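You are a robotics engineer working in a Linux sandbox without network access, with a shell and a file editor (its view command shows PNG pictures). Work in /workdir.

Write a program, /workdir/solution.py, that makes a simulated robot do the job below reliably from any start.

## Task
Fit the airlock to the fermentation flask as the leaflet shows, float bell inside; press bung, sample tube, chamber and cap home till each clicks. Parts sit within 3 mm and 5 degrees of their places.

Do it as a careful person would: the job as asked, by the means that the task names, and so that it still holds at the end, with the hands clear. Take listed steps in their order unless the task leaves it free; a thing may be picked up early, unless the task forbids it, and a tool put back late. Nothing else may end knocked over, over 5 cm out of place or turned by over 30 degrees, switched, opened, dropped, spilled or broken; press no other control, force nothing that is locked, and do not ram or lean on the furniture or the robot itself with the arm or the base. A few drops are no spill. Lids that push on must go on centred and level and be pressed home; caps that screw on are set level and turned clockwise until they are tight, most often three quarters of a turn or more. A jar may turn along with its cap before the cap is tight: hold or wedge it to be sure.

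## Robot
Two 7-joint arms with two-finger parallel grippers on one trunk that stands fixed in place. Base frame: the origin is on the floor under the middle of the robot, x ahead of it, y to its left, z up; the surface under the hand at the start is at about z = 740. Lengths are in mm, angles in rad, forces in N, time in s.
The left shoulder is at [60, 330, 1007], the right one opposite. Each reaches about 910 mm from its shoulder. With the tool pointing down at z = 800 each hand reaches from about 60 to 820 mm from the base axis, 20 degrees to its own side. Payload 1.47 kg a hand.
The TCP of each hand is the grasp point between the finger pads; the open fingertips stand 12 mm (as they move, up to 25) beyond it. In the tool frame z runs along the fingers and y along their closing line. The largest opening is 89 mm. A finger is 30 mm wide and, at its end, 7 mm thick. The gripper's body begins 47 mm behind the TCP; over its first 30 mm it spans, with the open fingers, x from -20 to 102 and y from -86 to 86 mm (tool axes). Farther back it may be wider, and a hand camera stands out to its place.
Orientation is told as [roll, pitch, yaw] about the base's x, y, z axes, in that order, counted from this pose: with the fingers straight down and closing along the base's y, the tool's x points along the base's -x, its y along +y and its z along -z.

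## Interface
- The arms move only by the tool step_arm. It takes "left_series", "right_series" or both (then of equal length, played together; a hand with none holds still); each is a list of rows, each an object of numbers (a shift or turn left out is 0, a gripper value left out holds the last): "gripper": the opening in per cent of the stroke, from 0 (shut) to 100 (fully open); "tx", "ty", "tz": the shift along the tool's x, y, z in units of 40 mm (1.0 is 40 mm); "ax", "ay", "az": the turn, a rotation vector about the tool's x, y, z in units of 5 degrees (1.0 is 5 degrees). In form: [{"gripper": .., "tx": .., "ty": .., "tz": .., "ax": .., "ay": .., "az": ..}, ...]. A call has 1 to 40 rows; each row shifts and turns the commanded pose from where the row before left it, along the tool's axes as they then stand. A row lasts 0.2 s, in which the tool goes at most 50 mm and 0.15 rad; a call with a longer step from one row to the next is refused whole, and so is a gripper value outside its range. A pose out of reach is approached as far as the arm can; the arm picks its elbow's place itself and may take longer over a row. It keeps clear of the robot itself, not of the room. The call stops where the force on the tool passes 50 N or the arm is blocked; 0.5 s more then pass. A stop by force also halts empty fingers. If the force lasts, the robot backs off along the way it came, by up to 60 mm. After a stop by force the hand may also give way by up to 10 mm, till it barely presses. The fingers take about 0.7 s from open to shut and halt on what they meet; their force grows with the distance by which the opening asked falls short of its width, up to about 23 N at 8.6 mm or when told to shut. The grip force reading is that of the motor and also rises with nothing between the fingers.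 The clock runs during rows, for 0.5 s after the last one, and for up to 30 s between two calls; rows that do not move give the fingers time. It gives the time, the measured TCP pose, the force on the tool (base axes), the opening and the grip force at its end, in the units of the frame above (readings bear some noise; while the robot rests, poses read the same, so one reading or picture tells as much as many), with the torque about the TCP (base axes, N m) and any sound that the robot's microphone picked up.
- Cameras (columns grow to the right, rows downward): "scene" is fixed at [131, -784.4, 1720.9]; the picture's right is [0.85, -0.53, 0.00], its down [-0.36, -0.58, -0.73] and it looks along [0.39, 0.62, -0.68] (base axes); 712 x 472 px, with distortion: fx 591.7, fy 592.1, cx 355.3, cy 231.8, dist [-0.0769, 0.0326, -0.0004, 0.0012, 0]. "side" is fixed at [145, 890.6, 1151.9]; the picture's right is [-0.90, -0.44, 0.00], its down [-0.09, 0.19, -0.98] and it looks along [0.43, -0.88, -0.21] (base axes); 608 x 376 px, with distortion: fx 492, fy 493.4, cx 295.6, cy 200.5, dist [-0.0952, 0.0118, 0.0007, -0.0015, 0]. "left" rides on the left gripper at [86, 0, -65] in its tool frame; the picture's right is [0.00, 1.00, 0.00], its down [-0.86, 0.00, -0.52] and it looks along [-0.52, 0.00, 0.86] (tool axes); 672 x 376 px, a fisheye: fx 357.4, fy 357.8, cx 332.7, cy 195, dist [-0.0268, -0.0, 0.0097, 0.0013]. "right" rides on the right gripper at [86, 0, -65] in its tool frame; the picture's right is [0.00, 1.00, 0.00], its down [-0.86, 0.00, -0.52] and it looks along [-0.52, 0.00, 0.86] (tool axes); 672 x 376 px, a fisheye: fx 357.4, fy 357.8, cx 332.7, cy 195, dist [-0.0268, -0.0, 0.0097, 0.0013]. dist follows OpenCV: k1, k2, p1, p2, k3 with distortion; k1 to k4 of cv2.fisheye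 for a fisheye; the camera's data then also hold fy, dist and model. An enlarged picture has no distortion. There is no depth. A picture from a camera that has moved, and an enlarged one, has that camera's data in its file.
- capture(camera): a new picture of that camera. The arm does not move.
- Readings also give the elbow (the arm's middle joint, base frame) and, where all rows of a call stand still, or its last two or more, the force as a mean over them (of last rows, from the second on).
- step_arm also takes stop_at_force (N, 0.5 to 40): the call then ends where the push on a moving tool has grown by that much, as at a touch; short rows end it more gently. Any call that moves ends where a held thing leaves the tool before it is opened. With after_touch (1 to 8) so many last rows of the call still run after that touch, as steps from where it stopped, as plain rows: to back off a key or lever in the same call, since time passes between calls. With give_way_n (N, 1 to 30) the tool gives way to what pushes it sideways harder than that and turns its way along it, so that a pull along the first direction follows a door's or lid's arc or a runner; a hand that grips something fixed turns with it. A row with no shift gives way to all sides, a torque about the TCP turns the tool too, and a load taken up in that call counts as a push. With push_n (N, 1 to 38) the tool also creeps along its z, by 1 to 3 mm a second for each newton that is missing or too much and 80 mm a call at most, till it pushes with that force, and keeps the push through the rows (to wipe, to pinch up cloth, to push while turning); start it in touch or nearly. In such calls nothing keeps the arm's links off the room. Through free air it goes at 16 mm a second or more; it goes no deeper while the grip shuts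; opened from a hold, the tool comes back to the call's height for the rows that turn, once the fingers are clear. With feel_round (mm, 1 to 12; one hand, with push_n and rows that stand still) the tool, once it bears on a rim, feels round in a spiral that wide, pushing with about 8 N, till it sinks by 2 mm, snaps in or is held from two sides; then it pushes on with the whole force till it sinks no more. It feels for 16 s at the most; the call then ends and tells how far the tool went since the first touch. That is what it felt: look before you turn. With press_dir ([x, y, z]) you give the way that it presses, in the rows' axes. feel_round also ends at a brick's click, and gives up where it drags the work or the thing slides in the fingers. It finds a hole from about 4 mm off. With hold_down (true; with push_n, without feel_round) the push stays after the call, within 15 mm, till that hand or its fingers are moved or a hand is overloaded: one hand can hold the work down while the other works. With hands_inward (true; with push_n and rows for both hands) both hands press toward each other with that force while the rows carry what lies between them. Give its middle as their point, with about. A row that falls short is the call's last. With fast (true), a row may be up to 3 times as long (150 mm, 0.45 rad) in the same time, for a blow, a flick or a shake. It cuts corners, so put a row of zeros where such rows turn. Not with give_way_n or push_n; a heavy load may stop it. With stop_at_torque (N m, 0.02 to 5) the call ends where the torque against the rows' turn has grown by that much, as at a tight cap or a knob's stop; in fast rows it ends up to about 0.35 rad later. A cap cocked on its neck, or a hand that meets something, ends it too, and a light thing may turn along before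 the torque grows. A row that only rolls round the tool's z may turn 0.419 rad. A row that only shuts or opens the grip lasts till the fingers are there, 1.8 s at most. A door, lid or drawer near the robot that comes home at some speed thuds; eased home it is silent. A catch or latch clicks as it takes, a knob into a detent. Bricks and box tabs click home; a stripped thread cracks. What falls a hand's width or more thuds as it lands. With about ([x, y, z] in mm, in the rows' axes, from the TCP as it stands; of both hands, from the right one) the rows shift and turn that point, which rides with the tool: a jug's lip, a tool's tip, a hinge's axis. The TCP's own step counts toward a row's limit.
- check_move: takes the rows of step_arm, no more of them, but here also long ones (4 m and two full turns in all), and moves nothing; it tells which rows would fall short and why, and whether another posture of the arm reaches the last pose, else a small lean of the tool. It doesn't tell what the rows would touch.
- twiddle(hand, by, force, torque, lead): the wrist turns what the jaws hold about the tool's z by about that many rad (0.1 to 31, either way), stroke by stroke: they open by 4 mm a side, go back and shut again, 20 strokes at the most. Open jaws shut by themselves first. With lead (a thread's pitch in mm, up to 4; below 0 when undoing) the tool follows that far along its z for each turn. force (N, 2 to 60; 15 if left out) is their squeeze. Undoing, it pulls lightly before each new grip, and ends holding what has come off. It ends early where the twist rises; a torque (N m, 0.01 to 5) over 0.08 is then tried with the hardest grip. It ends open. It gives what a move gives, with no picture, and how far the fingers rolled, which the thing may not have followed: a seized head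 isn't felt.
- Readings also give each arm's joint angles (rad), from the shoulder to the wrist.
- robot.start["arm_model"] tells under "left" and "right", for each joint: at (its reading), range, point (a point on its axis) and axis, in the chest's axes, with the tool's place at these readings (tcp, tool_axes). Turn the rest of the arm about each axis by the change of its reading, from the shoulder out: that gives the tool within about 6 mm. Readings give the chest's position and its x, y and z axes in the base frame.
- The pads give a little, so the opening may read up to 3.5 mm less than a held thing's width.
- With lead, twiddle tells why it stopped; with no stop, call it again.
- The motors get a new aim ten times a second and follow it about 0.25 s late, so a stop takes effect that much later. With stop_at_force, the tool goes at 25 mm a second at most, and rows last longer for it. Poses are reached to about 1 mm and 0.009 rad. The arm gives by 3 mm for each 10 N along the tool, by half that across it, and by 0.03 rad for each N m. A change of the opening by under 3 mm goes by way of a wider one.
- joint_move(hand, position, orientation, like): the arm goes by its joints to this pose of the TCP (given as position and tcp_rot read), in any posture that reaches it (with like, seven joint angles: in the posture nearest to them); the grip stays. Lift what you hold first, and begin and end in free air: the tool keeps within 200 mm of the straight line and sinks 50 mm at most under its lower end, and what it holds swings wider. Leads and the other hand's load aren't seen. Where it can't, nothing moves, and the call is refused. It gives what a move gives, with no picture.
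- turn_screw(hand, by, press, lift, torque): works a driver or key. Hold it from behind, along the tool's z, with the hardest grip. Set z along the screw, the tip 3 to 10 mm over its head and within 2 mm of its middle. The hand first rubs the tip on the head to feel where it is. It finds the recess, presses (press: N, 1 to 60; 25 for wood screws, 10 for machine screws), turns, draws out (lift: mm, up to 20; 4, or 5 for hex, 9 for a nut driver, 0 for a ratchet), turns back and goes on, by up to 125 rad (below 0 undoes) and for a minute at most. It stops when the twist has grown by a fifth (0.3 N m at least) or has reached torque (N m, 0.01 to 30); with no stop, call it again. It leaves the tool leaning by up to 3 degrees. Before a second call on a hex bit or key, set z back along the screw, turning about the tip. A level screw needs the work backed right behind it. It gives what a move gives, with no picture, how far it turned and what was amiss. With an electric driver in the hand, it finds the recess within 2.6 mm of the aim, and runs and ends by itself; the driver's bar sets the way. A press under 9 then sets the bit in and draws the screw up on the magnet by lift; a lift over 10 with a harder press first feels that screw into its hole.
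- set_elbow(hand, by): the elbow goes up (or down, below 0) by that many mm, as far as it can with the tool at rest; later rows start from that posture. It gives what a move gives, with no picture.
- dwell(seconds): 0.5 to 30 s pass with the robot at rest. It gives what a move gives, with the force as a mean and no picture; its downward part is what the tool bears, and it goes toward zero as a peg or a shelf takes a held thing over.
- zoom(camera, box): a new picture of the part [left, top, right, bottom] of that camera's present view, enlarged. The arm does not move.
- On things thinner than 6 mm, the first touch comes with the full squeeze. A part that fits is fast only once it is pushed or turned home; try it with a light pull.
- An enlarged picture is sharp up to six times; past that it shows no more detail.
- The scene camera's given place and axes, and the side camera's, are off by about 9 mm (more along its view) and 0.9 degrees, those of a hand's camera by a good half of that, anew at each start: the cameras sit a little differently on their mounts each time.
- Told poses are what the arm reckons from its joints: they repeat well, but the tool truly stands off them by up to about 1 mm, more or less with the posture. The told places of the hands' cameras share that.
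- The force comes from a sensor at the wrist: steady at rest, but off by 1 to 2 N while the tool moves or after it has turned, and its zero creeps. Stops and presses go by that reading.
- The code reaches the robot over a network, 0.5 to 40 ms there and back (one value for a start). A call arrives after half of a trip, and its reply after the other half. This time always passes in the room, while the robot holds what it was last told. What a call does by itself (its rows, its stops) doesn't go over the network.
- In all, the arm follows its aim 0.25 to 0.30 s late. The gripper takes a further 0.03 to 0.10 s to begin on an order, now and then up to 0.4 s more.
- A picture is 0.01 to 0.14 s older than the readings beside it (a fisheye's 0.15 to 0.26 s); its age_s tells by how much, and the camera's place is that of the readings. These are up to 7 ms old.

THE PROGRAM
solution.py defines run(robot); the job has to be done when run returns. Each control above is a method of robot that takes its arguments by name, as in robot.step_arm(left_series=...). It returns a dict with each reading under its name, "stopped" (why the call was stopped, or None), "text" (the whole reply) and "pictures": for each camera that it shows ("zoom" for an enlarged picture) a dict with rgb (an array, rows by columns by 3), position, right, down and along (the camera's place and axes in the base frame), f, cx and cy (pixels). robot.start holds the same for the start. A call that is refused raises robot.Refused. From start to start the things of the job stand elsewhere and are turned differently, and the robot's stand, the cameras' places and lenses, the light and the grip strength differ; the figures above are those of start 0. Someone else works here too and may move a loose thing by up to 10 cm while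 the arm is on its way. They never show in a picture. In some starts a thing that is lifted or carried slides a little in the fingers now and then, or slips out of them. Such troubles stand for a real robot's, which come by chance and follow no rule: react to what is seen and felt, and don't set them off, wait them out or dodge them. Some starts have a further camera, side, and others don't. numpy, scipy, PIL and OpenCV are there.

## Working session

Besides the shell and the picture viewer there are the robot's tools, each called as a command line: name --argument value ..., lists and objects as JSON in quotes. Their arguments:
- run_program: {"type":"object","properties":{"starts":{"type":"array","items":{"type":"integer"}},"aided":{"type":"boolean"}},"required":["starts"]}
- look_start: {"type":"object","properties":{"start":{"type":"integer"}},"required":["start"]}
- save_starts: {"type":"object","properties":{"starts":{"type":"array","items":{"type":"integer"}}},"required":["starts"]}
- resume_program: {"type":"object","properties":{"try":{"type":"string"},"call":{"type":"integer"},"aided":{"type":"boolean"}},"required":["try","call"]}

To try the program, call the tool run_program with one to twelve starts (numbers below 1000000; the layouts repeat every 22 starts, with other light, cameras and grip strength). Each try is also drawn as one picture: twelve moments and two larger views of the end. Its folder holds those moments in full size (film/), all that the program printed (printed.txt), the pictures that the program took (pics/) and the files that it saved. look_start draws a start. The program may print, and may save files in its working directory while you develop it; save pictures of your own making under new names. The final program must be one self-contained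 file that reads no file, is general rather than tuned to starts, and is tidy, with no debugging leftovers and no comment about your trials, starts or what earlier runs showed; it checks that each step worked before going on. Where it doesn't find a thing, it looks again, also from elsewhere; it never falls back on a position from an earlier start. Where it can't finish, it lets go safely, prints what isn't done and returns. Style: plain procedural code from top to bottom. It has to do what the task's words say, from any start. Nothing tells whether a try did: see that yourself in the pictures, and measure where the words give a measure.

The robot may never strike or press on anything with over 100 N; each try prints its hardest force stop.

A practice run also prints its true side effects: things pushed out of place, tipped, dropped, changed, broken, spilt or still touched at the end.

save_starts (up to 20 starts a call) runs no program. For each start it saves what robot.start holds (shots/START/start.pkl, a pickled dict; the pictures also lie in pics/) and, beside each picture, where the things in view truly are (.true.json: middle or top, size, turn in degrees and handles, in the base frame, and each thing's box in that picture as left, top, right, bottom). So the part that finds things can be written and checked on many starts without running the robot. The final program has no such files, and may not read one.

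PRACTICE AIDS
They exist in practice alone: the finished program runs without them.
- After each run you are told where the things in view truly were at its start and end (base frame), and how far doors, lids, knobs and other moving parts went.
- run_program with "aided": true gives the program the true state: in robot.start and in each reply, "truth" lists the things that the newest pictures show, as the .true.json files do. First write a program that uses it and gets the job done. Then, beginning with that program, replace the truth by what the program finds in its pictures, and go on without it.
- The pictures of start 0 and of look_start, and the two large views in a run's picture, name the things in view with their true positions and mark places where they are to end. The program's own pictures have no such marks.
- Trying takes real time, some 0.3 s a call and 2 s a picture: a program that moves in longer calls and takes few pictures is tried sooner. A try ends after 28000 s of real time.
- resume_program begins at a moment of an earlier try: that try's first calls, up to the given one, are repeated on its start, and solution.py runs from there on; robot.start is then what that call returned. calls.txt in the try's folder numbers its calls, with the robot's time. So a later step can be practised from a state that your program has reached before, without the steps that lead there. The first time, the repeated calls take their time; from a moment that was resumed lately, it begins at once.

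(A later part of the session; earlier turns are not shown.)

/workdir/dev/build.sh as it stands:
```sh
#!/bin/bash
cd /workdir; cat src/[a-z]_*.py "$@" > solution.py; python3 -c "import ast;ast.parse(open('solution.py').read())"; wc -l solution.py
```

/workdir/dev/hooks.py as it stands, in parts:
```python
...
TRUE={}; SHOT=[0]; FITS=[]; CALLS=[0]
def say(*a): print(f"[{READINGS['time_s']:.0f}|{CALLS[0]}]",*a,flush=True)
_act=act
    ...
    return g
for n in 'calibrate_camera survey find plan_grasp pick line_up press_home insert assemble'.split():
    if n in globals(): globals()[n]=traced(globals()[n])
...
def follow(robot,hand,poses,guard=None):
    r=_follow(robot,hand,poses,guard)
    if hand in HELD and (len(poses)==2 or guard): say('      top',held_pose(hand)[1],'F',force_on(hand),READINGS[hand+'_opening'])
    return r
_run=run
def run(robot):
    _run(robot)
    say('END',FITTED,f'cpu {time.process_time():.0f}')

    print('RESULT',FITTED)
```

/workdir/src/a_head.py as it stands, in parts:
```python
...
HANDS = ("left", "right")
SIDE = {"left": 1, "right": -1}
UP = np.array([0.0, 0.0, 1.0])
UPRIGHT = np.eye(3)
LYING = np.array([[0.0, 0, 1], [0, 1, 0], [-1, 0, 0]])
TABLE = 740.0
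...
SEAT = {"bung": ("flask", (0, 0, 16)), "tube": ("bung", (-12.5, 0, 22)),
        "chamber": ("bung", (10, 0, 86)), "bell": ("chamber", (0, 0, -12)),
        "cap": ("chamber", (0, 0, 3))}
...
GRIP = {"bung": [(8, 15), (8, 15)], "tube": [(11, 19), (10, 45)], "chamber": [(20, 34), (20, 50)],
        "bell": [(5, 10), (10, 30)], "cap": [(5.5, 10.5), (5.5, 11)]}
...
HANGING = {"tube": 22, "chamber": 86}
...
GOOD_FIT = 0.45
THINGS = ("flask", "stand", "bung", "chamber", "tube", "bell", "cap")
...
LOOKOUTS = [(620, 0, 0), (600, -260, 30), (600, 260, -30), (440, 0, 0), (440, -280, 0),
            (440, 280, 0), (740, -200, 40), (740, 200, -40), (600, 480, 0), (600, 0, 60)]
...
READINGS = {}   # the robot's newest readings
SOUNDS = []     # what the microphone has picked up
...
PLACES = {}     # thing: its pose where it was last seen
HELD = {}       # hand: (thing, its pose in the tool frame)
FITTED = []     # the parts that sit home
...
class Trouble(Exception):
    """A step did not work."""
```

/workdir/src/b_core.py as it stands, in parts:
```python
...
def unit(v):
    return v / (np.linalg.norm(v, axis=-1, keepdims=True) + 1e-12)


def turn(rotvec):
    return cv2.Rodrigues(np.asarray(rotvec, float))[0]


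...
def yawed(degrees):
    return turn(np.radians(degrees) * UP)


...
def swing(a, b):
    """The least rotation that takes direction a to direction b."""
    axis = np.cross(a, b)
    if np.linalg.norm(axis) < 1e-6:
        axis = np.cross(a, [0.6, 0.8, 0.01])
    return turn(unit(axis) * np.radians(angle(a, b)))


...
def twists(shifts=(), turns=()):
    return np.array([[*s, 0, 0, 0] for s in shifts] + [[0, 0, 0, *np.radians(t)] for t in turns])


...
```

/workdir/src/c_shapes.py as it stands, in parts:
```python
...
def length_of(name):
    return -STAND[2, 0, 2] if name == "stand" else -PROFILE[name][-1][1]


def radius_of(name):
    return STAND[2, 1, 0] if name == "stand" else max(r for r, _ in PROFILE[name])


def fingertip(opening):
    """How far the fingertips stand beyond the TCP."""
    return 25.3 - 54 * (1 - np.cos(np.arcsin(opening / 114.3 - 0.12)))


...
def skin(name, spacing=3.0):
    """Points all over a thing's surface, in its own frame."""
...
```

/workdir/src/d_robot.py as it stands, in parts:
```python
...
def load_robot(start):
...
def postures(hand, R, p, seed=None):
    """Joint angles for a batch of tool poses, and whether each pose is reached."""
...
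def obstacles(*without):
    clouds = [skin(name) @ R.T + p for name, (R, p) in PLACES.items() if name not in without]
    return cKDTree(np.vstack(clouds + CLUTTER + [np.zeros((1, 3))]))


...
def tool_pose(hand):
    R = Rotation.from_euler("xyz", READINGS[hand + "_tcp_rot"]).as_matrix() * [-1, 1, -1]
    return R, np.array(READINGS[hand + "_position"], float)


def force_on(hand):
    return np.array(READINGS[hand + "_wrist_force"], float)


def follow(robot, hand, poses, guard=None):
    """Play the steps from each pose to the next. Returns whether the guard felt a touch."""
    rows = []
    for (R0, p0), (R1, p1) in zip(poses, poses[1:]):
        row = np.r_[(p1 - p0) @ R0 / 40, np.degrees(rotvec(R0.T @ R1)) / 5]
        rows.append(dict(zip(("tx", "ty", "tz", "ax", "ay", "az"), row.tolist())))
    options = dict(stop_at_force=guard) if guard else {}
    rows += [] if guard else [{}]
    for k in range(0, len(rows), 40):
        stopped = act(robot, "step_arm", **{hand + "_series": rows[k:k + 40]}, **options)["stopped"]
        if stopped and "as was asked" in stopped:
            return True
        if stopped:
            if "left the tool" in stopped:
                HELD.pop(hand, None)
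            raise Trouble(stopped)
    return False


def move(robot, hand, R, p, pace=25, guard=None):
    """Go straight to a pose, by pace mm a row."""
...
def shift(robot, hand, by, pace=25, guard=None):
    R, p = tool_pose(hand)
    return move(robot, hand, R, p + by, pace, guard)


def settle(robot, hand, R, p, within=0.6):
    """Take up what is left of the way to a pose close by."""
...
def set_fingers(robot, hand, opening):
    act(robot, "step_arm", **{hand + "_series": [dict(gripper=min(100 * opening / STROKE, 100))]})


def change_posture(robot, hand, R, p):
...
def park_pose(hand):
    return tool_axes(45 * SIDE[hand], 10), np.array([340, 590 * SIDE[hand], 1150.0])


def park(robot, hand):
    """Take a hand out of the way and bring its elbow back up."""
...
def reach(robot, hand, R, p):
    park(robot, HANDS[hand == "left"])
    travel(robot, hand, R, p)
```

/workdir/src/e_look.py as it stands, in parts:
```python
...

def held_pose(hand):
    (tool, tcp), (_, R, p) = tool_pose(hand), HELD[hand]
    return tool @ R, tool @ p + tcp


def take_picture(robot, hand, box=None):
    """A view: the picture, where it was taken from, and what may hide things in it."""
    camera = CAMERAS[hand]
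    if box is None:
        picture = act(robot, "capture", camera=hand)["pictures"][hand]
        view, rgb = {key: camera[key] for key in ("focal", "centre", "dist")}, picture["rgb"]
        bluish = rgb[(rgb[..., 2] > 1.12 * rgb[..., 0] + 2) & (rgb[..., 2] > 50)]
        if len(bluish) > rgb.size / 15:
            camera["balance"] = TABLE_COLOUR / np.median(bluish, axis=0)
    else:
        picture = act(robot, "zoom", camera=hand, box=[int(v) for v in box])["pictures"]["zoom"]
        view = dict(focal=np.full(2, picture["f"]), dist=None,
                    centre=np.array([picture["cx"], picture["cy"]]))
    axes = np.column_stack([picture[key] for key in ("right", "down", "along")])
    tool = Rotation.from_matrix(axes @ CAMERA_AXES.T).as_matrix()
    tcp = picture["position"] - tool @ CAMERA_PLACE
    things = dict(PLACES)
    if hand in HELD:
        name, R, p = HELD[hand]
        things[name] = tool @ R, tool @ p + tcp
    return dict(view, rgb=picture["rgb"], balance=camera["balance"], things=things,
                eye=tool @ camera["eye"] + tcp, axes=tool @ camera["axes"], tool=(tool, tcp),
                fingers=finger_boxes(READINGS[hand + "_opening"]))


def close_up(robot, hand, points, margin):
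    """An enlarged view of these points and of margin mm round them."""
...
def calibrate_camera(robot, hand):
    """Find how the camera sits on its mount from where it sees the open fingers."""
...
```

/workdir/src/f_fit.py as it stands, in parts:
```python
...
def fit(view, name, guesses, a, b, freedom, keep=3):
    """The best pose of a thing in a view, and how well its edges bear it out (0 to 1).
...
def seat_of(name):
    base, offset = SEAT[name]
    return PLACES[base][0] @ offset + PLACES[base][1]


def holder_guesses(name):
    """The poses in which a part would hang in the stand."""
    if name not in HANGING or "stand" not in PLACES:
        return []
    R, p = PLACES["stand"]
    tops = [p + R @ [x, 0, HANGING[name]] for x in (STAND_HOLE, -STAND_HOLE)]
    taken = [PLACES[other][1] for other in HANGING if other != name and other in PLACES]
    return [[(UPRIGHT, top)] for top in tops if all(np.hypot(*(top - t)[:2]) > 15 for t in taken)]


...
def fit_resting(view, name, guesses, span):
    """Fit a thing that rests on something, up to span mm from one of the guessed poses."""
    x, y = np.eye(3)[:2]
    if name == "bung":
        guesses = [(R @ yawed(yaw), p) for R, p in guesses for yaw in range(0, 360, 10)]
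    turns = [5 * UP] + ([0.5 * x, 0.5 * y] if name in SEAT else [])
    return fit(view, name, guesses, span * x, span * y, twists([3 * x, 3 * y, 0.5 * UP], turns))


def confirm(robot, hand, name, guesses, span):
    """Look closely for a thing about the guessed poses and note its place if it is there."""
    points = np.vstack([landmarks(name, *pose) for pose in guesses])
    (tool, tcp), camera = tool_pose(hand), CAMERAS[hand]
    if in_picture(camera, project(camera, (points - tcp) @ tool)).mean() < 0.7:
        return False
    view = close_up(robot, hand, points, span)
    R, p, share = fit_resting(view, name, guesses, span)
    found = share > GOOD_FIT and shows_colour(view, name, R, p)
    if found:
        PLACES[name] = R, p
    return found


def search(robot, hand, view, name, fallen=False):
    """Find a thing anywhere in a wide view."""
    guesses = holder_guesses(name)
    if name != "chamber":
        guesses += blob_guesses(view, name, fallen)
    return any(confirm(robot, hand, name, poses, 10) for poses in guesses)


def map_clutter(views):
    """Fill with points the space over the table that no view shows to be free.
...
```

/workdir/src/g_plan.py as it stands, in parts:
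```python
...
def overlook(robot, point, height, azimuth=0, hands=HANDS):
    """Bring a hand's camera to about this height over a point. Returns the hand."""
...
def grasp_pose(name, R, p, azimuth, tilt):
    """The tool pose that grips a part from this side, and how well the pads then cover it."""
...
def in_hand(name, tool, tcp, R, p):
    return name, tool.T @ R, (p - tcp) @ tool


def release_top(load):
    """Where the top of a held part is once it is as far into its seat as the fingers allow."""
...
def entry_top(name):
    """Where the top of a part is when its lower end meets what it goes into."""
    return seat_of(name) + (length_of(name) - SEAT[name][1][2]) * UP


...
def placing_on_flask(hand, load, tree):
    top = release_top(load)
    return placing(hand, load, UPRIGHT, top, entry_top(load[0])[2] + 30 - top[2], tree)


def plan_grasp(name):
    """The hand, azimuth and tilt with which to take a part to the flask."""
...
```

```bash
cd /workdir && python3 - <<'EOF'
s=open('src/e_look.py').read()
a=s.index('    axes = np.column_stack([picture'); b=s.index('    return dict(view')
s=s[:a]+'''    tool, tcp = tool_pose(hand)
    things = {name: pose for name, pose in PLACES.items() if name not in LOST}
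    if hand in HELD:
        things[HELD[hand][0]] = held_pose(hand)
'''+s[b:]
open('src/e_look.py','w').write(s)
s=open('src/a_head.py').read()
s=s.replace('HELD = {} ','LOST = set()    # things whose place is not known\nHELD = {} ')
open('src/a_head.py','w').write(s)
s=open('src/d_robot.py').read()
s=s.replace('''                HELD.pop(hand, None)
''','''                lose_load(hand)
''')
s=s.replace('''def follow(''','''def held_pose(hand):
    (tool, tcp), (_, R, p) = tool_pose(hand), HELD[hand]
    return tool @ R, tool @ p + tcp


def lose_load(hand):
    """Note that the held part has fallen, somewhere under the hand."""
    if hand in HELD:
        name = HELD.pop(hand)[0]
        PLACES[name] = LYING, np.r_[tool_pose(hand)[1][:2], TABLE]
        LOST.add(name)


def follow(''')
open('src/d_robot.py','w').write(s)
s=open('src/e_look.py').read()
a=s.index('def held_pose'); b=s.index('def take_picture'); s=s[:a]+s[b:]
open('src/e_look.py','w').write(s)
s=open('src/f_fit.py').read()
s=s.replace('''    if found:
        PLACES[name] = R, p
    return found
''','''    if found:
        if name == "flask":
            for part in FITTED:
                PLACES[part] = PLACES[part][0], PLACES[part][1] + (p - PLACES[name][1]) * [1, 1, 0]
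        PLACES[name] = R, p
        LOST.discard(name)
    return found
''')
s=s.replace('''    if name not in HANGING or "stand" not in PLACES:''','''    if name not in HANGING or "stand" in LOST:''')
s=s.replace('''if other != name and other in PLACES]''','''if other in PLACES and other not in LOST]''')
s=s.replace('''    if name == "bung":
        guesses = [(R @ yawed(yaw), p) for R, p in guesses for yaw in range(0, 360, 10)]
''','''    if name == "bung" and span > 5:
        guesses = [(R @ yawed(yaw), p) for R, p in guesses for yaw in range(0, 360, 10)]
''')
open('src/f_fit.py','w').write(s)
EOF
cat > src/h_job.py <<'EOF'


# ------------------------------------------------------------------ the job

def search_view(robot, hand, fallen):
    view = take_picture(robot, hand)
    for name in THINGS:
        if name in LOST:
            search(robot, hand, view, name, fallen and name in SEAT)
    return view


def find_lost(robot, fallen=True):
    """Look from one place after another, first where they last were, until all things are found."""
    last = [(*PLACES[name][1][:2], 0) for name in THINGS if name in LOST and name in PLACES]
    for x, y, azimuth in last[:1] + LOOKOUTS:
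        if LOST:
            search_view(robot, overlook(robot, np.array([x, y, TABLE]), 430, azimuth), fallen)
    if LOST:
        raise Trouble("not found: " + ", ".join(LOST))


def survey(robot):
    """Go over the table with both hands' cameras: calibrate them and find what is there."""
    LOST.update(THINGS)
    views = []
    for hand in HANDS:
        calibrated = False
        for x in (700, 550, 420):
            overlook(robot, np.array([x, 200 * SIDE[hand], TABLE]), 460, hands=[hand])
            calibrated = calibrated or calibrate_camera(robot, hand)
            views.append(search_view(robot, hand, False))
        if not calibrated:
            raise Trouble(f"the {hand} camera does not show its fingers")
    find_lost(robot, False)
    map_clutter(views)


def check_place(robot, hand, name, span, pose=None):
    """Make sure that a thing is where it was, and note its place more exactly."""
    if not confirm(robot, hand, name, [pose or PLACES[name]], span):
        LOST.update(thing for thing in PLACES if thing not in FITTED)
        raise Trouble(f"the {name} is not where it was")


def see_load(hand, view, slack):
    """Note how the held part sits in the fingers, which may be up to slack mm off."""
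    name, (tool, tcp), (R, p) = HELD[hand][0], tool_pose(hand), held_pose(hand)
    pivot = tcp + tool[:, 2] * (fingertip(2 * radius_of(name)) - 6)
    tips = [turn(np.radians(a) * tool[:, 1]) for a in np.linspace(-slack, slack, 2 * slack + 1)]
    guesses = [(tip @ R, pivot + tip @ (p - pivot)) for tip in tips]
    axis, across = R[:, 2], tool[:, 1]
    freedom = twists([3 * axis, across, 3 * np.cross(axis, across)],
                     [3 * across, np.cross(axis, across), 5 * axis])
    R, p, share = fit(view, name, guesses, slack * axis, slack / 2 * np.cross(axis, across), freedom)
    if share > GOOD_FIT:
        HELD[hand] = in_hand(name, tool, tcp, R, p)
    return share > GOOD_FIT


def check_grip(hand):
    name = HELD[hand][0]
    if abs(READINGS[hand + "_opening"] - 2 * radius_of(name)) > 4.5:
        lose_load(hand)
        raise Trouble(f"the {name} is not in the fingers")


def check_load(robot, hand):
    """Make sure that the fingers still hold their part, and see how it sits."""
    name, (R, p) = HELD[hand][0], held_pose(hand)
    view = close_up(robot, hand, skin(name, 6) @ R.T + p, 6)
    check_grip(hand)
    if not see_load(hand, view, 4) and not see_load(hand, view, 14):
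        raise Trouble(f"the {name} cannot be made out in the fingers")


def grip(robot, name):
    """Close a hand on a part. Returns the hand."""
    hand, azimuth, tilt = plan_grasp(name)
    tool, tcp, _ = grasp_pose(name, *PLACES[name], azimuth, tilt)
    set_fingers(robot, hand, 2 * radius_of(name) + 18)
    reach(robot, hand, tool, tcp + (GRIP[name][0][1] + 45) * UP)
    for height, span in ((GRIP[name][0][1] + 8, 10), (0, 5), (0, 4)):
        check_place(robot, hand, name, span)
        tool, tcp, _ = grasp_pose(name, *PLACES[name], azimuth, tilt)
        if move(robot, hand, tool, tcp + height * UP, 5, guard=6):
            raise Trouble(f"the hand met something on its way to the {name}")
    settle(robot, hand, tool, tcp)
    set_fingers(robot, hand, 0)
    HELD[hand] = in_hand(name, *tool_pose(hand), *PLACES.pop(name))
    check_grip(hand)
    return hand


def lift(robot, hand):
    name = HELD[hand][0]
    height = length_of(name) - HANGING[name] + 25 if name in HANGING else 50
    if shift(robot, hand, height * UP, 5, guard=8):
        raise Trouble(f"the {name} does not come free")
    check_load(robot, hand)


def bring_to(robot, hand, top):
    """Bring the held part upright to where its top is at this point."""
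    (tool, tcp), (R, p) = tool_pose(hand), held_pose(hand)
    righting = swing(R[:, 2], UP)
    if move(robot, hand, righting @ tool, top + righting @ (tcp - p), 5, guard=6):
        raise Trouble(f"the {HELD[hand][0]} met something over the flask")


def line_up(robot, hand):
    """Carry the held part to the flask and bring it upright just over its seat."""
    name = HELD[hand][0]
    base = SEAT[name][0]
    cost, tool, _ = placing_on_flask(hand, HELD[hand], obstacles())
    if cost >= 1e3:
        raise Trouble(f"the hand cannot bring the {name} to the flask")
    aside = -unit(tool[:, 0] * [1, 1, 0])
    reach(robot, hand, tool, entry_top(name) + 35 * UP + 45 * aside - tool @ HELD[hand][2])
    check_load(robot, hand)
    check_place(robot, hand, "flask", 10)
    if base != "flask":
        check_place(robot, hand, base, 10)
    bring_to(robot, hand, entry_top(name) + 8 * UP + (5 + radius_of(name) / 2) * aside)
    check_load(robot, hand)
    check_place(robot, hand, base, 3)
    bring_to(robot, hand, entry_top(name) + 5 * UP)


def clicked():
    return any("snap" in sound or "click" in sound for sound in SOUNDS)


def press_home(robot, hand):
    """Push the held part down until it clicks."""
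    rest = force_on(hand)
    for _ in range(16):
        if clicked() or (force_on(hand) - rest)[2] > 28:
            break
        shift(robot, hand, -1.5 * UP)
    return clicked()


def let_go(robot, hand):
    name = HELD[hand][0]
    PLACES[name] = held_pose(hand)
    del HELD[hand]
    set_fingers(robot, hand, 2 * radius_of(name) + 12)
    shift(robot, hand, 50 * UP, 12)


def insert(robot, hand):
    name, goal = HELD[hand][0], release_top(HELD[hand])
    shift(robot, hand, (goal - held_pose(hand)[1]) * UP, 4, guard=6)
    if held_pose(hand)[1][2] > goal[2] + 6:
        raise Trouble(f"the {name} met something on its way in")
    if name != "bell":
        press_home(robot, hand)
    let_go(robot, hand)
    check_place(robot, hand, name, 6, (UPRIGHT, seat_of(name)))


def back_off(robot):
    """Raise the hands straight up, clear of all that stands on the table."""
    for hand in HANDS:
        R, p = tool_pose(hand)
        places = p + np.arange(10, 300, 10)[:, None] * UP
        reached = postures(hand, np.tile(R, (len(places), 1, 1)), places)[1]
        places = places[np.cumprod(reached & (places[:, 2] < 1100)) > 0]
        if len(places):
            move(robot, hand, R, places[-1], 15)


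def assemble(robot, name):
    SOUNDS.clear()
    for _ in range(3):
        try:
            find_lost(robot)
            if not HELD:
                lift(robot, grip(robot, name))
            hand = next(iter(HELD))
            line_up(robot, hand)
            insert(robot, hand)
            if name == "bell" or clicked():
                FITTED.append(name)
                return
        except Trouble as trouble:
            print(f"{name}: {trouble}")
            back_off(robot)
    raise Trouble(f"the {name} would not go in")


def run(robot):
    load_robot(robot.start)
    try:
        for hand in HANDS:
            change_posture(robot, hand, *park_pose(hand))
        survey(robot)
        for name in SEAT:
            assemble(robot, name)
        for hand in HANDS:
            park(robot, hand)
    except (Trouble, robot.Refused) as trouble:
        print("Not done:", ", ".join(name for name in SEAT if name not in FITTED), "-", trouble)
EOF
python3 - <<'EOF'
s=open('/workdir/dev/hooks.py').read()
s=s.replace("'calibrate_camera survey find plan_grasp pick line_up press_home insert assemble'","'calibrate_camera survey find_lost plan_grasp grip lift line_up press_home insert assemble lay_down'")
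s=s.replace("def say(*a): print(f\"[{READINGS['time_s']:.0f}|{CALLS[0]}]\",*a,flush=True)","LOGF=open('log.txt','w')\ndef say(*a): print(f\"[{READINGS['time_s']:.0f}|{CALLS[0]}]\",*a,flush=True,file=LOGF)")
s=s.replace("if hand in HELD and (len(poses)==2 or guard)","if hand in HELD and (len(poses)<=2 or guard)")
s=s.replace("    _run(robot)\n","    try: _run(robot)\n    except Exception: say(traceback.format_exc()); raise\n")
open('/workdir/dev/hooks.py','w').write(s)
EOF
dev/build.sh dev/hooks.py
```

```text
1260 solution.py
```

run_program --starts '[0,1,2,3]' --aided true

```text
start 0: the program ran to its end; ended at 222 s after 171 calls; force stops 0; side effects: none; picture: runs/014_start0/film.png
truly, at the start (base frame, mm): fermentation flask middle [541.0, -215.0, 822.0], turned 152.0 degrees; float bell middle [642.0, 46.0, 757.0], turned 11.0 degrees; silicone bung middle [671.0, 136.0, 756.0], turned 34.0 degrees; sample tube middle [709.0, -167.0, 825.0], turned -100.0 degrees; airlock chamber middle [696.0, -236.0, 909.0], turned -100.0 degrees; airlock cap middle [689.0, -84.0, 746.0], turned -94.0 degrees; clamp nut middle [590.0, 615.0, 748.0], turned 0.0 degrees; gas sachet middle [625.0, 380.0, 792.0], turned -90.0 degrees; culture dish middle [615.0, 510.0, 747.0], turned -75.0 degrees; sachet stand middle [625.0, 380.0, 755.0], turned -90.0 degrees; tube stand middle [703.0, -201.0, 807.0], turned -100.0 degrees; anaerobic jar middle [710.0, 650.0, 809.0], turned -90.0 degrees
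truly, at the end (base frame, mm): fermentation flask middle [541.0, -215.0, 822.0], turned 152.0 degrees; float bell middle [551.0, -214.0, 978.0], turned -17.0 degrees; silicone bung middle [541.0, -215.0, 905.0], turned 0.0 degrees; sample tube middle [528.0, -215.0, 871.0], turned -24.0 degrees; airlock chamber middle [551.0, -215.0, 955.0], turned -100.0 degrees; airlock cap middle [551.0, -215.0, 1005.0], turned -122.0 degrees
RESULT ['bung', 'tube', 'chamber', 'bell', 'cap']

start 1: the program ran to its end; ended at 235 s after 178 calls; force stops 0; side effects: none; picture: runs/014_start1/film.png
truly, at the start (base frame, mm): fermentation flask middle [712.0, 152.0, 822.0], turned 119.0 degrees; float bell middle [777.0, 324.0, 757.0], turned 44.0 degrees; silicone bung middle [528.0, 127.0, 756.0], turned 102.0 degrees; sample tube middle [603.0, -24.0, 825.0], turned -83.0 degrees; airlock chamber middle [611.0, -93.0, 909.0], turned -83.0 degrees; airlock cap middle [814.0, -198.0, 746.0], turned -171.0 degrees
truly, at the end (base frame, mm): fermentation flask middle [712.0, 152.0, 822.0], turned 119.0 degrees; float bell middle [711.0, 161.0, 978.0], turned 43.0 degrees; silicone bung middle [712.0, 152.0, 905.0], turned 90.0 degrees; sample tube middle [712.0, 139.0, 871.0], turned -39.0 degrees; airlock chamber middle [712.0, 162.0, 955.0], turned -53.0 degrees; airlock cap middle [712.0, 162.0, 1005.0], turned 174.0 degrees
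RESULT ['bung', 'tube', 'chamber', 'bell', 'cap']

start 2: the program ran to its end; ended at 70 s after 47 calls; force stops 0; side effects: none; picture: runs/014_start2/film.png
truly, at the start (base frame, mm): fermentation flask middle [417.0, -159.0, 822.0], turned 13.0 degrees; float bell middle [637.0, 217.0, 757.0], turned 180.0 degrees; silicone bung middle [700.0, -38.0, 756.0], turned 82.0 degrees; sample tube middle [582.0, -200.0, 825.0], turned -52.0 degrees; airlock chamber middle [625.0, -255.0, 909.0], turned -52.0 degrees; airlock cap middle [730.0, -128.0, 746.0], turned 139.0 degrees; tube stand middle [603.0, -227.0, 807.0], turned -52.0 degrees
truly, at the end (base frame, mm): fermentation flask middle [417.0, -159.0, 822.0], turned 13.0 degrees; float bell middle [637.0, 217.0, 757.0], turned 180.0 degrees; silicone bung middle [655.0, 27.0, 756.0], turned -64.0 degrees; sample tube middle [582.0, -200.0, 825.0], turned -52.0 degrees; airlock chamber middle [625.0, -255.0, 909.0], turned -52.0 degrees; airlock cap middle [730.0, -128.0, 746.0], turned 139.0 degrees; tube stand middle [603.0, -227.0, 807.0], turned -52.0 degrees; clamp nut middle [540.0, 615.0, 748.0], turned 0.0 degrees
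bung: stopped in row 9 (right hand): the held thing left the tool; the commanded pose is now the measured one
bung: no hand can take the bung to the flask
bung: no hand can take the bung to the flask
Not done: bung, tube, chamber, bell, cap - the bung would not go in
RESULT []

start 3: the program ran to its end; ended at 256 s after 193 calls; force stops 0; side effects: none; picture: runs/014_start3/film.png
truly, at the start (base frame, mm): fermentation flask middle [633.0, 258.0, 822.0], turned -100.0 degrees; float bell middle [793.0, 273.0, 757.0], turned 158.0 degrees; silicone bung middle [464.0, 312.0, 756.0], turned 131.0 degrees; sample tube middle [626.0, -52.0, 825.0], turned -85.0 degrees; airlock chamber middle [631.0, -122.0, 909.0], turned -85.0 degrees; airlock cap middle [792.0, 127.0, 746.0], turned -62.0 degrees; gas sachet middle [625.0, 580.0, 792.0], turned -90.0 degrees; sachet stand middle [625.0, 580.0, 755.0], turned -90.0 degrees; tube stand middle [629.0, -87.0, 807.0], turned -85.0 degrees; culture dish middle [615.0, 710.0, 747.0], turned -75.0 degrees
truly, at the end (base frame, mm): fermentation flask middle [633.0, 258.0, 822.0], turned -101.0 degrees; float bell middle [631.0, 267.0, 978.0], turned -155.0 degrees; silicone bung middle [633.0, 258.0, 905.0], turned 105.0 degrees; sample tube middle [636.0, 246.0, 871.0], turned -41.0 degrees; airlock chamber middle [631.0, 268.0, 955.0], turned -41.0 degrees; airlock cap middle [631.0, 268.0, 1005.0], turned -76.0 degrees
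cap: the arm does not reach its aim
cap: the arm does not reach its aim
RESULT ['bung', 'tube', 'chamber', 'bell', 'cap']
```

```bash
cd /workdir && ls && wc -l src/*.py dev/*.py && cat src/a_head.py src/b_core.py src/c_shapes.py
```

```text
dev
pics
runs
shots
solution.py
src
start0
   83 src/a_head.py
  169 src/b_core.py
  132 src/c_shapes.py
  260 src/d_robot.py
   55 src/e_look.py
  185 src/f_fit.py
  112 src/g_plan.py
  204 src/h_job.py
   40 dev/ba.py
   22 dev/col.py
   15 dev/e1.py
   48 dev/e2.py
   17 dev/e3.py
   32 dev/fing.py
   47 dev/fing2.py
   60 dev/hooks.py
  149 dev/lib0.py
   12 dev/mont.py
   10 dev/ov.py
   27 dev/rz.py
   10 dev/summ.py
   20 dev/t.py
 1709 total
"""Fits an airlock to a fermentation flask: bung, sample tube, chamber, float bell, cap.

The hand cameras find each thing by its colour and fit its outline to the edges in an enlarged
picture. A pose is (R, p) in the base frame, in mm. A thing's own frame lies in the middle of its
top, with z up along its axis.
"""
import cv2
import numpy as np
from scipy import ndimage
from scipy.spatial import cKDTree
from scipy.spatial.transform import Rotation

HANDS = ("left", "right")
SIDE = {"left": 1, "right": -1}
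UP = np.array([0.0, 0.0, 1.0])
UPRIGHT = np.eye(3)
LYING = np.array([[0.0, 0, 1], [0, 1, 0], [-1, 0, 0]])
TABLE = 740.0
FAINT_EDGE = 0.012

# Round things as (radius, height) from the top down, and further circles as (x, radius, height).
PROFILE = {
    "flask": [(25.2, 0), (25.2, -40), (47, -112), (64.5, -117), (64.5, -125), (52, -165)],
    "bung": [(26, -0.6), (26, -16), (20.9, -16), (19.5, -32)],
    "tube": [(5.2, 0), (6.2, -1), (6.2, -22), (3, -22), (3, -143), (2, -144)],
    "chamber": [(17.5, 0), (17.5, -53), (6, -57), (6, -83), (8, -83), (8, -86), (5, -86),
                (3.5, -104)],
    "bell": [(9.5, 0), (10.5, -1), (10.5, -35)],
    "cap": [(20, 0), (21, -1), (21, -13)]}
CIRCLES = {
    "flask": [(0, 25.2, 0), (0, 22.4, 0)],
    "bung": [(-12.5, 4.7, 0), (-12.5, 3.2, -1.5), (10, 6.7, 0), (10, 5.2, -1.5)],
    "chamber": [(0, 14.5, -1), (0, 3.5, -15), (0, 17.6, -30), (0, 17.6, -31.2), (0, 14.5, -51)]}
RING_RADIUS, RING_THICKNESS, RING_HEIGHT = 56.0, 8.5, -121.0
# The stand's bar, post and foot as opposite corners, and how far its holes lie from its middle.
STAND = np.array([[(-55.3, -16, -16), (55.3, 16, 0)], [(-4, -16, -130), (4, 16, -16)],
                  [(-60, -35, -135), (60, 35, -130)]])
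STAND_HOLE = 35.0

# The parts in the leaflet's order: what each sits on, and where its top then lies on that.
SEAT = {"bung": ("flask", (0, 0, 16)), "tube": ("bung", (-12.5, 0, 22)),
        "chamber": ("bung", (10, 0, 86)), "bell": ("chamber", (0, 0, -12)),
        "cap": ("chamber", (0, 0, 3))}
# How far below its top a part is gripped and the fingers may reach: standing, and lying.
GRIP = {"bung": [(8, 15), (8, 15)], "tube": [(11, 19), (10, 45)], "chamber": [(20, 34), (20, 50)],
        "bell": [(5, 10), (10, 30)], "cap": [(5.5, 10.5), (5.5, 11)]}
# How far the top of a part stands above the stand's bar while it hangs there.
HANGING = {"tube": 22, "chamber": 86}

TABLE_COLOUR = np.array([95, 118, 140]) / 255
# The range of hue and the least saturation of the coloured things.
HUES = {"cap": (-20, 9, 0.42), "flask": (9, 33, 0.42), "bell": (33, 70, 0.42),
        "tube": (95, 170, 0.33)}
LEAFLET_SLOPE = 1.6
GOOD_FIT = 0.45
THINGS = ("flask", "stand", "bung", "chamber", "tube", "bell", "cap")
# Further places on the table to look down on, each with the way that the hand points.
LOOKOUTS = [(620, 0, 0), (600, -260, 30), (600, 260, -30), (440, 0, 0), (440, -280, 0),
            (440, 280, 0), (740, -200, 40), (740, 200, -40), (600, 480, 0), (600, 0, 60)]

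# The hand camera's nominal place and axes, and edges of the open +y finger, in the tool frame.
CAMERA_PLACE = np.array([86.4, 0.0, -64.7])
CAMERA_AXES = np.array([[0, -0.85609, -0.51683], [1, 0, 0], [0, -0.51683, 0.85609]])
FINGER_EDGES = np.array([[(15.71, 51.41, -2.5), (15.58, 51.48, 6.5)],
                         [(7.73, 58.38, -17.5), (7.81, 58.23, -2.5)],
                         [(14.73, 48.2, 10.47), (14.73, 50.8, 10.47)],
                         [(9.2, 44.52, 10.73), (-10.8, 44.48, 10.58)],
                         [(-14.92, 44.48, 4.5), (-15.01, 44.52, -13.5)]])
STROKE = 89.0

READINGS = {}   # the robot's newest readings
SOUNDS = []     # what the microphone has picked up
ARMS = {}       # hand: its kinematic model
CAMERAS = {}    # hand: its camera's lens and true mount
PLACES = {}     # thing: its pose where it was last seen
LOST = set()    # things whose place is not known
HELD = {}       # hand: (thing, its pose in the tool frame)
FITTED = []     # the parts that sit home
CLUTTER = []    # points that fill whatever else stands on the table


class Trouble(Exception):
    """A step did not work."""


# ---------------------------------------------------------------- geometry

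def unit(v):
    return v / (np.linalg.norm(v, axis=-1, keepdims=True) + 1e-12)


def turn(rotvec):
    return cv2.Rodrigues(np.asarray(rotvec, float))[0]


def rotvec(R):
    return Rotation.from_matrix(R).as_rotvec()


def heading(degrees):
    return np.array([np.cos(np.radians(degrees)), np.sin(np.radians(degrees)), 0.0])


def yawed(degrees):
    return turn(np.radians(degrees) * UP)


def bearing(v):
    return np.degrees(np.arctan2(v[1], v[0]))


def angle(a, b):
    return np.degrees(np.arccos(np.clip(unit(a) @ unit(b), -1, 1)))


def wrap(degrees):
    return (degrees + 180) % 360 - 180


def swing(a, b):
    """The least rotation that takes direction a to direction b."""
    axis = np.cross(a, b)
    if np.linalg.norm(axis) < 1e-6:
        axis = np.cross(a, [0.6, 0.8, 0.01])
    return turn(unit(axis) * np.radians(angle(a, b)))


def tool_axes(azimuth, tilt):
    """Fingers down and leaning out by tilt toward azimuth, camera on the far side."""
    out, c, s = heading(azimuth), np.cos(np.radians(tilt)), np.sin(np.radians(tilt))
    x, z = c * out + s * UP, s * out - c * UP
    return np.column_stack([x, np.cross(z, x), z])


def project(view, points):
    X = (points - view["eye"]) @ view["axes"]
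    depth = np.maximum(X[..., 2], 1.0)
    scale = 1 / depth
    if view["dist"] is not None:
        r = np.hypot(X[..., 0], X[..., 1]) + 1e-9
        t = np.arctan2(r, X[..., 2])
        scale = t * np.polyval([*view["dist"][::-1], 1], np.minimum(t, 1.4) ** 2) / r
    return X[..., :2] * scale[..., None] * view["focal"] + view["centre"]


def sight(view, uv):
    """Unit directions of the rays through these pixels."""
    xy = (np.asarray(uv, float) - view["centre"]) / view["focal"]
    if view["dist"] is not None:
        r = np.linalg.norm(xy, axis=-1, keepdims=True) + 1e-9
        t = r
        for _ in range(4):
            t = r / np.polyval([*view["dist"][::-1], 1], t ** 2)
        xy = xy * np.tan(t) / r
    return unit(np.concatenate([xy, np.ones_like(xy[..., :1])], -1)) @ view["axes"].T


def at_height(view, uv, z):
    ray = sight(view, uv)
    return view["eye"] + ray * (z - view["eye"][2]) / np.minimum(ray[..., 2:], -0.05)


def in_picture(view, uv, margin=2):
    h, w = view["rgb"].shape[:2]
    return ((uv[..., 0] > margin) & (uv[..., 0] < w - 1 - margin)
            & (uv[..., 1] > margin) & (uv[..., 1] < h - 1 - margin))


def sample(image, uv):
    uv = uv.astype(np.float32)
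    flat = uv.reshape(-1, uv.shape[-2], 2)
    return cv2.remap(image, flat, None, cv2.INTER_LINEAR).reshape(uv.shape[:-1] + image.shape[2:])


# ------------------------------------------------------------ edge fitting

def edge_strength(view, uv, normal, blur):
    """Contrast across the expected edges, less the contrast along them."""
    if blur not in view:
        image = cv2.GaussianBlur(np.log(view["rgb"].astype(np.float32) + 25), (0, 0), blur)
        view[blur] = [cv2.Sobel(image, -1, *d, scale=blur / 8) for d in ((1, 0), (0, 1))]
    gx, gy = (sample(g, uv) for g in view[blur])
    nx, ny = normal[..., :1], normal[..., 1:]
    across = np.linalg.norm(gx * nx + gy * ny, axis=-1)
    along = np.linalg.norm(gx * ny - gy * nx, axis=-1)
    return np.maximum(across - along, 0) * in_picture(view, uv)


def edges_in(view, points, tangents, R, p):
    uv = project(view, points @ R.T + p)
    along = unit(project(view, (points + 0.1 * tangents) @ R.T + p) - uv)
    return uv, along[:, ::-1] * [1, -1]


def edge_score(view, edges, R, p, blur, shifts=np.zeros((1, 3))):
    """How well (0 to 1) the picture bears out these edges, for each shift of the pose."""
    points, tangents = edges
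    if len(points) < 8:
        return np.zeros(len(shifts))
    normal = edges_in(view, points, tangents, R, p)[1]
    strength = edge_strength(view, project(view, points @ R.T + p + shifts[:, None]), normal, blur)
    return (strength / (strength + FAINT_EDGE)).mean(axis=1)


def refine(views, outline, R, p, freedom, reaches=(10, 6, 4, 2.5, 2.5)):
    """Pull a body's pose onto the edges in the views.

    outline(view, R, p) gives edge points and their tangents in the body's frame. Each row
    of freedom is a twist (shift, turn) that the pose may make, as large as its uncertainty.
    Returns the pose and the share of the outline that lies on an edge.
    """
    moved, share = np.zeros(len(freedom)), 0.0
    for reach in reaches:
        offsets = np.arange(-2 * reach, 2 * reach + 0.1, 0.5)
        slopes, misses, weights = [], [], []
        for view in views:
            points, tangents = outline(view, R, p)
            if len(points) < 8:
                continue
            uv, normal = edges_in(view, points, tangents, R, p)
            strength = edge_strength(view, uv[:, None] + offsets[:, None] * normal[:, None],
                                     normal[:, None], 1.3)
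            mid = strength[:, 1:-1]
            peaks = np.sqrt(mid) * (mid >= strength[:, :-2]) * (mid > strength[:, 2:])
            k = (peaks * np.exp(-0.5 * (offsets[1:-1] / reach) ** 2)).argmax(axis=1) + 1
            a, b, c = (strength[np.arange(len(k)), k + d] for d in (-1, 0, 1))
            misses.append(offsets[k] + np.clip(0.25 * (c - a) / (2 * b - a - c + 1e-9), -0.5, 0.5))
            weights.append(b / (b + FAINT_EDGE))
            arm = points @ R.T
            nudged = p + arm + 1e-3 * (freedom[:, None, :3] + np.cross(freedom[:, None, 3:], arm))
            slopes.append(1e3 * ((project(view, nudged) - uv) * normal).sum(-1).T)
        if not slopes:
            return R, p, 0.0
        J, miss, weight = np.vstack(slopes), np.concatenate(misses), np.concatenate(weights)
        step = np.zeros(len(freedom))
        for width in (1, 0.5, 0.3, 0.3):
            w = weight / (1 + ((miss - J @ step) / (width * reach)) ** 2) ** 2 / 4
            step = np.linalg.solve(J.T * w @ J + np.eye(len(step)), J.T * w @ miss - moved)
        moved += step
        R, p = turn(step @ freedom[:, 3:]) @ R, p + step @ freedom[:, :3]
        share = np.mean((np.abs(miss - J @ step) < 2) & (weight > 0.4))
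    return R, p, share


def twists(shifts=(), turns=()):
    return np.array([[*s, 0, 0, 0] for s in shifts] + [[0, 0, 0, *np.radians(t)] for t in turns])


def lattice(a, b, count):
    """A square grid of shifts from -a to a and from -b to b."""
    k = np.linspace(-1, 1, count)
    return (k[:, None, None] * a + k[None, :, None] * b).reshape(-1, 3)


# ------------------------------------------------------------------ shapes

def spokes(count):
    a = np.linspace(0, 2 * np.pi, count, endpoint=False)
    return np.column_stack([np.cos(a), np.sin(a), 0 * a])


def segments(ends, count):
    """Points along straight edges, and their tangents."""
    k = ((np.arange(count) + 0.5) / count)[:, None, None]
    points = ends[:, 0] * (1 - k) + ends[:, 1] * k
    return points.reshape(-1, 3), np.tile(unit(ends[:, 1] - ends[:, 0]), (count, 1))


def length_of(name):
    return -STAND[2, 0, 2] if name == "stand" else -PROFILE[name][-1][1]


def radius_of(name):
    return STAND[2, 1, 0] if name == "stand" else max(r for r, _ in PROFILE[name])


def fingertip(opening):
    """How far the fingertips stand beyond the TCP."""
    return 25.3 - 54 * (1 - np.cos(np.arcsin(opening / 114.3 - 0.12)))


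def finger_boxes(opening):
    y, tip = opening / 2, fingertip(opening)
    boxes = np.array([[(-16, y - 0.3, tip - 60), (16, y + 9, tip + 0.5)],
                      [(-10, y, tip - 60), (10, y + 16, tip - 10)],
                      [(-14, y - 5, -75), (14, y + 30, tip - 40)]])
    return np.vstack([boxes, boxes * [1, -1, 1]])


def behind_boxes(boxes, eye, points):
    t = (boxes[:, :, None] - eye) / (points - eye + 1e-9)
    return (t.min(axis=1).max(axis=-1) < np.minimum(t.max(axis=1).min(axis=-1), 1) - 1e-3).any(0)


def behind(name, eye, points):
    """Which points the thing hides from the eye, all in the thing's frame."""
    if name == "stand":
        return behind_boxes(STAND, eye, points)
    hidden, ray = np.zeros(len(points), bool), points - eye + 1e-9
    nearest = -(ray[:, :2] @ eye[:2]) / (ray[:, :2] ** 2).sum(axis=1)
    for (r0, z0), (r1, z1) in zip(PROFILE[name], PROFILE[name][1:]):
        if z0 > z1:
            ends = (np.array([[z0 - 0.1], [z1 + 0.1]]) - eye[2]) / ray[:, 2]
            t0, t1 = np.clip(np.sort(ends, axis=0), 0, 1)
            passing = eye[:2] + np.clip(nearest, t0, t1)[:, None] * ray[:, :2]
            hidden |= (t1 > t0) & (np.linalg.norm(passing, axis=1) < min(r0, r1) - 0.1)
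    return hidden


def circle(x, r, z, spacing):
    out = spokes(int(2 * np.pi * r / spacing) + 4)
    return out * r + [x, 0, z], np.cross(UP, out)


def round_edges(name, eye, spacing):
    """The circles of a round thing and its flanks as the eye sees them."""
    profile = PROFILE[name]
    edges = [circle(0, r, z, spacing) for r, z in profile]
    for (r0, z0), (r1, z1) in zip(profile, profile[1:]):
        if z0 - z1 > 3:
            cosine = (r0 + (r1 - r0) / (z1 - z0) * (eye[2] - z0)) / (np.hypot(*eye[:2]) + 1e-9)
            for sign in (-1, 1) if abs(cosine) < 1 else ():
                out = heading(bearing(eye) + sign * np.degrees(np.arccos(cosine)))
                steep = np.hypot(*eye[:2]) / np.linalg.norm(eye - z1 * UP)
                edges.append(segments(np.array([[r0 * out + z0 * UP, r1 * out + z1 * UP]]),
                                      int((z0 - z1) * steep / spacing) + 1))
    return edges


def ring_edges(eye, spacing):
    out = spokes(int(2 * np.pi * RING_RADIUS / spacing))
    core = RING_RADIUS * out + RING_HEIGHT * UP
    a, b = ((eye - core) * out).sum(axis=1), eye[2] - RING_HEIGHT
    edges = []
    for sign in (-1, 1):
        t = np.arctan2(b, a) + sign * np.arccos(RING_THICKNESS / np.hypot(a, b))
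        points = core + RING_THICKNESS * (np.cos(t)[:, None] * out + np.sin(t)[:, None] * UP)
        edges.append((points, np.cross(UP, out)))
    return edges


def stand_edges(spacing):
    edges = []
    for box, along in ((STAND[0], 0), (STAND[0], 1), (STAND[1], 2), (STAND[2], 0), (STAND[2], 1)):
        corners = [(i, j, k) for i in (0, 1) for j in (0, 1) for k in (0, 1)]
        ends = [[box[c, range(3)] for c in corners if c[along] == end] for end in (0, 1)]
        edges.append(segments(np.stack(ends, 1), int(np.ptp(box[:, along]) / spacing)))
    return edges


def outline(name, view, R, p, count=60):
    """The edges of a thing that show in a view, as points and tangents in its own frame."""
    eye, spacing = (view["eye"] - p) @ R, 2 * np.pi * radius_of(name) / count
    if name == "stand":
        edges = stand_edges(spacing)
    else:
        edges = ring_edges(eye, spacing) if name == "flask" else round_edges(name, eye, spacing)
    solid = sum(len(points) for points, _ in edges) * (name != "flask")
    for x, r, z in CIRCLES.get(name, []):
        if name == "chamber" or (eye[2] > z) == (z > -length_of(name) / 2):
            edges.append(circle(x, r, z, spacing))
    points, tangents = (np.vstack(e) for e in zip(*edges))
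    world = points @ R.T + p
    seen = in_picture(view, project(view, world))
    seen[:solid] &= ~behind(name, eye, points[:solid])
    tool, tcp = view["tool"]
    seen &= ~behind_boxes(view["fingers"], (view["eye"] - tcp) @ tool, (world - tcp) @ tool)
    for other, (Ro, po) in view["things"].items():
        if other not in (name, "flask") and (name, other) != ("bell", "chamber"):
            seen &= ~behind(other, (view["eye"] - po) @ Ro, (world - po) @ Ro)
    return points[seen], tangents[seen]


def skin(name, spacing=3.0):
    """Points all over a thing's surface, in its own frame."""
    if name == "stand":
        grids = [np.meshgrid(*(np.linspace(a, b, int((b - a) / spacing) + 2) for a, b in box.T))
                 for box in STAND]
        return np.vstack([np.stack(grid, -1).reshape(-1, 3) for grid in grids])
    profile, points = np.array([(0, 0)] + PROFILE[name] + [(0, -length_of(name))], float), []
    for a, b in zip(profile, profile[1:]):
        for r, z in np.linspace(a, b, int(np.linalg.norm(b - a) / spacing) + 2):
            points.append(spokes(int(2 * np.pi * r / spacing) + 1) * r + z * UP)
    return np.vstack(points)
```

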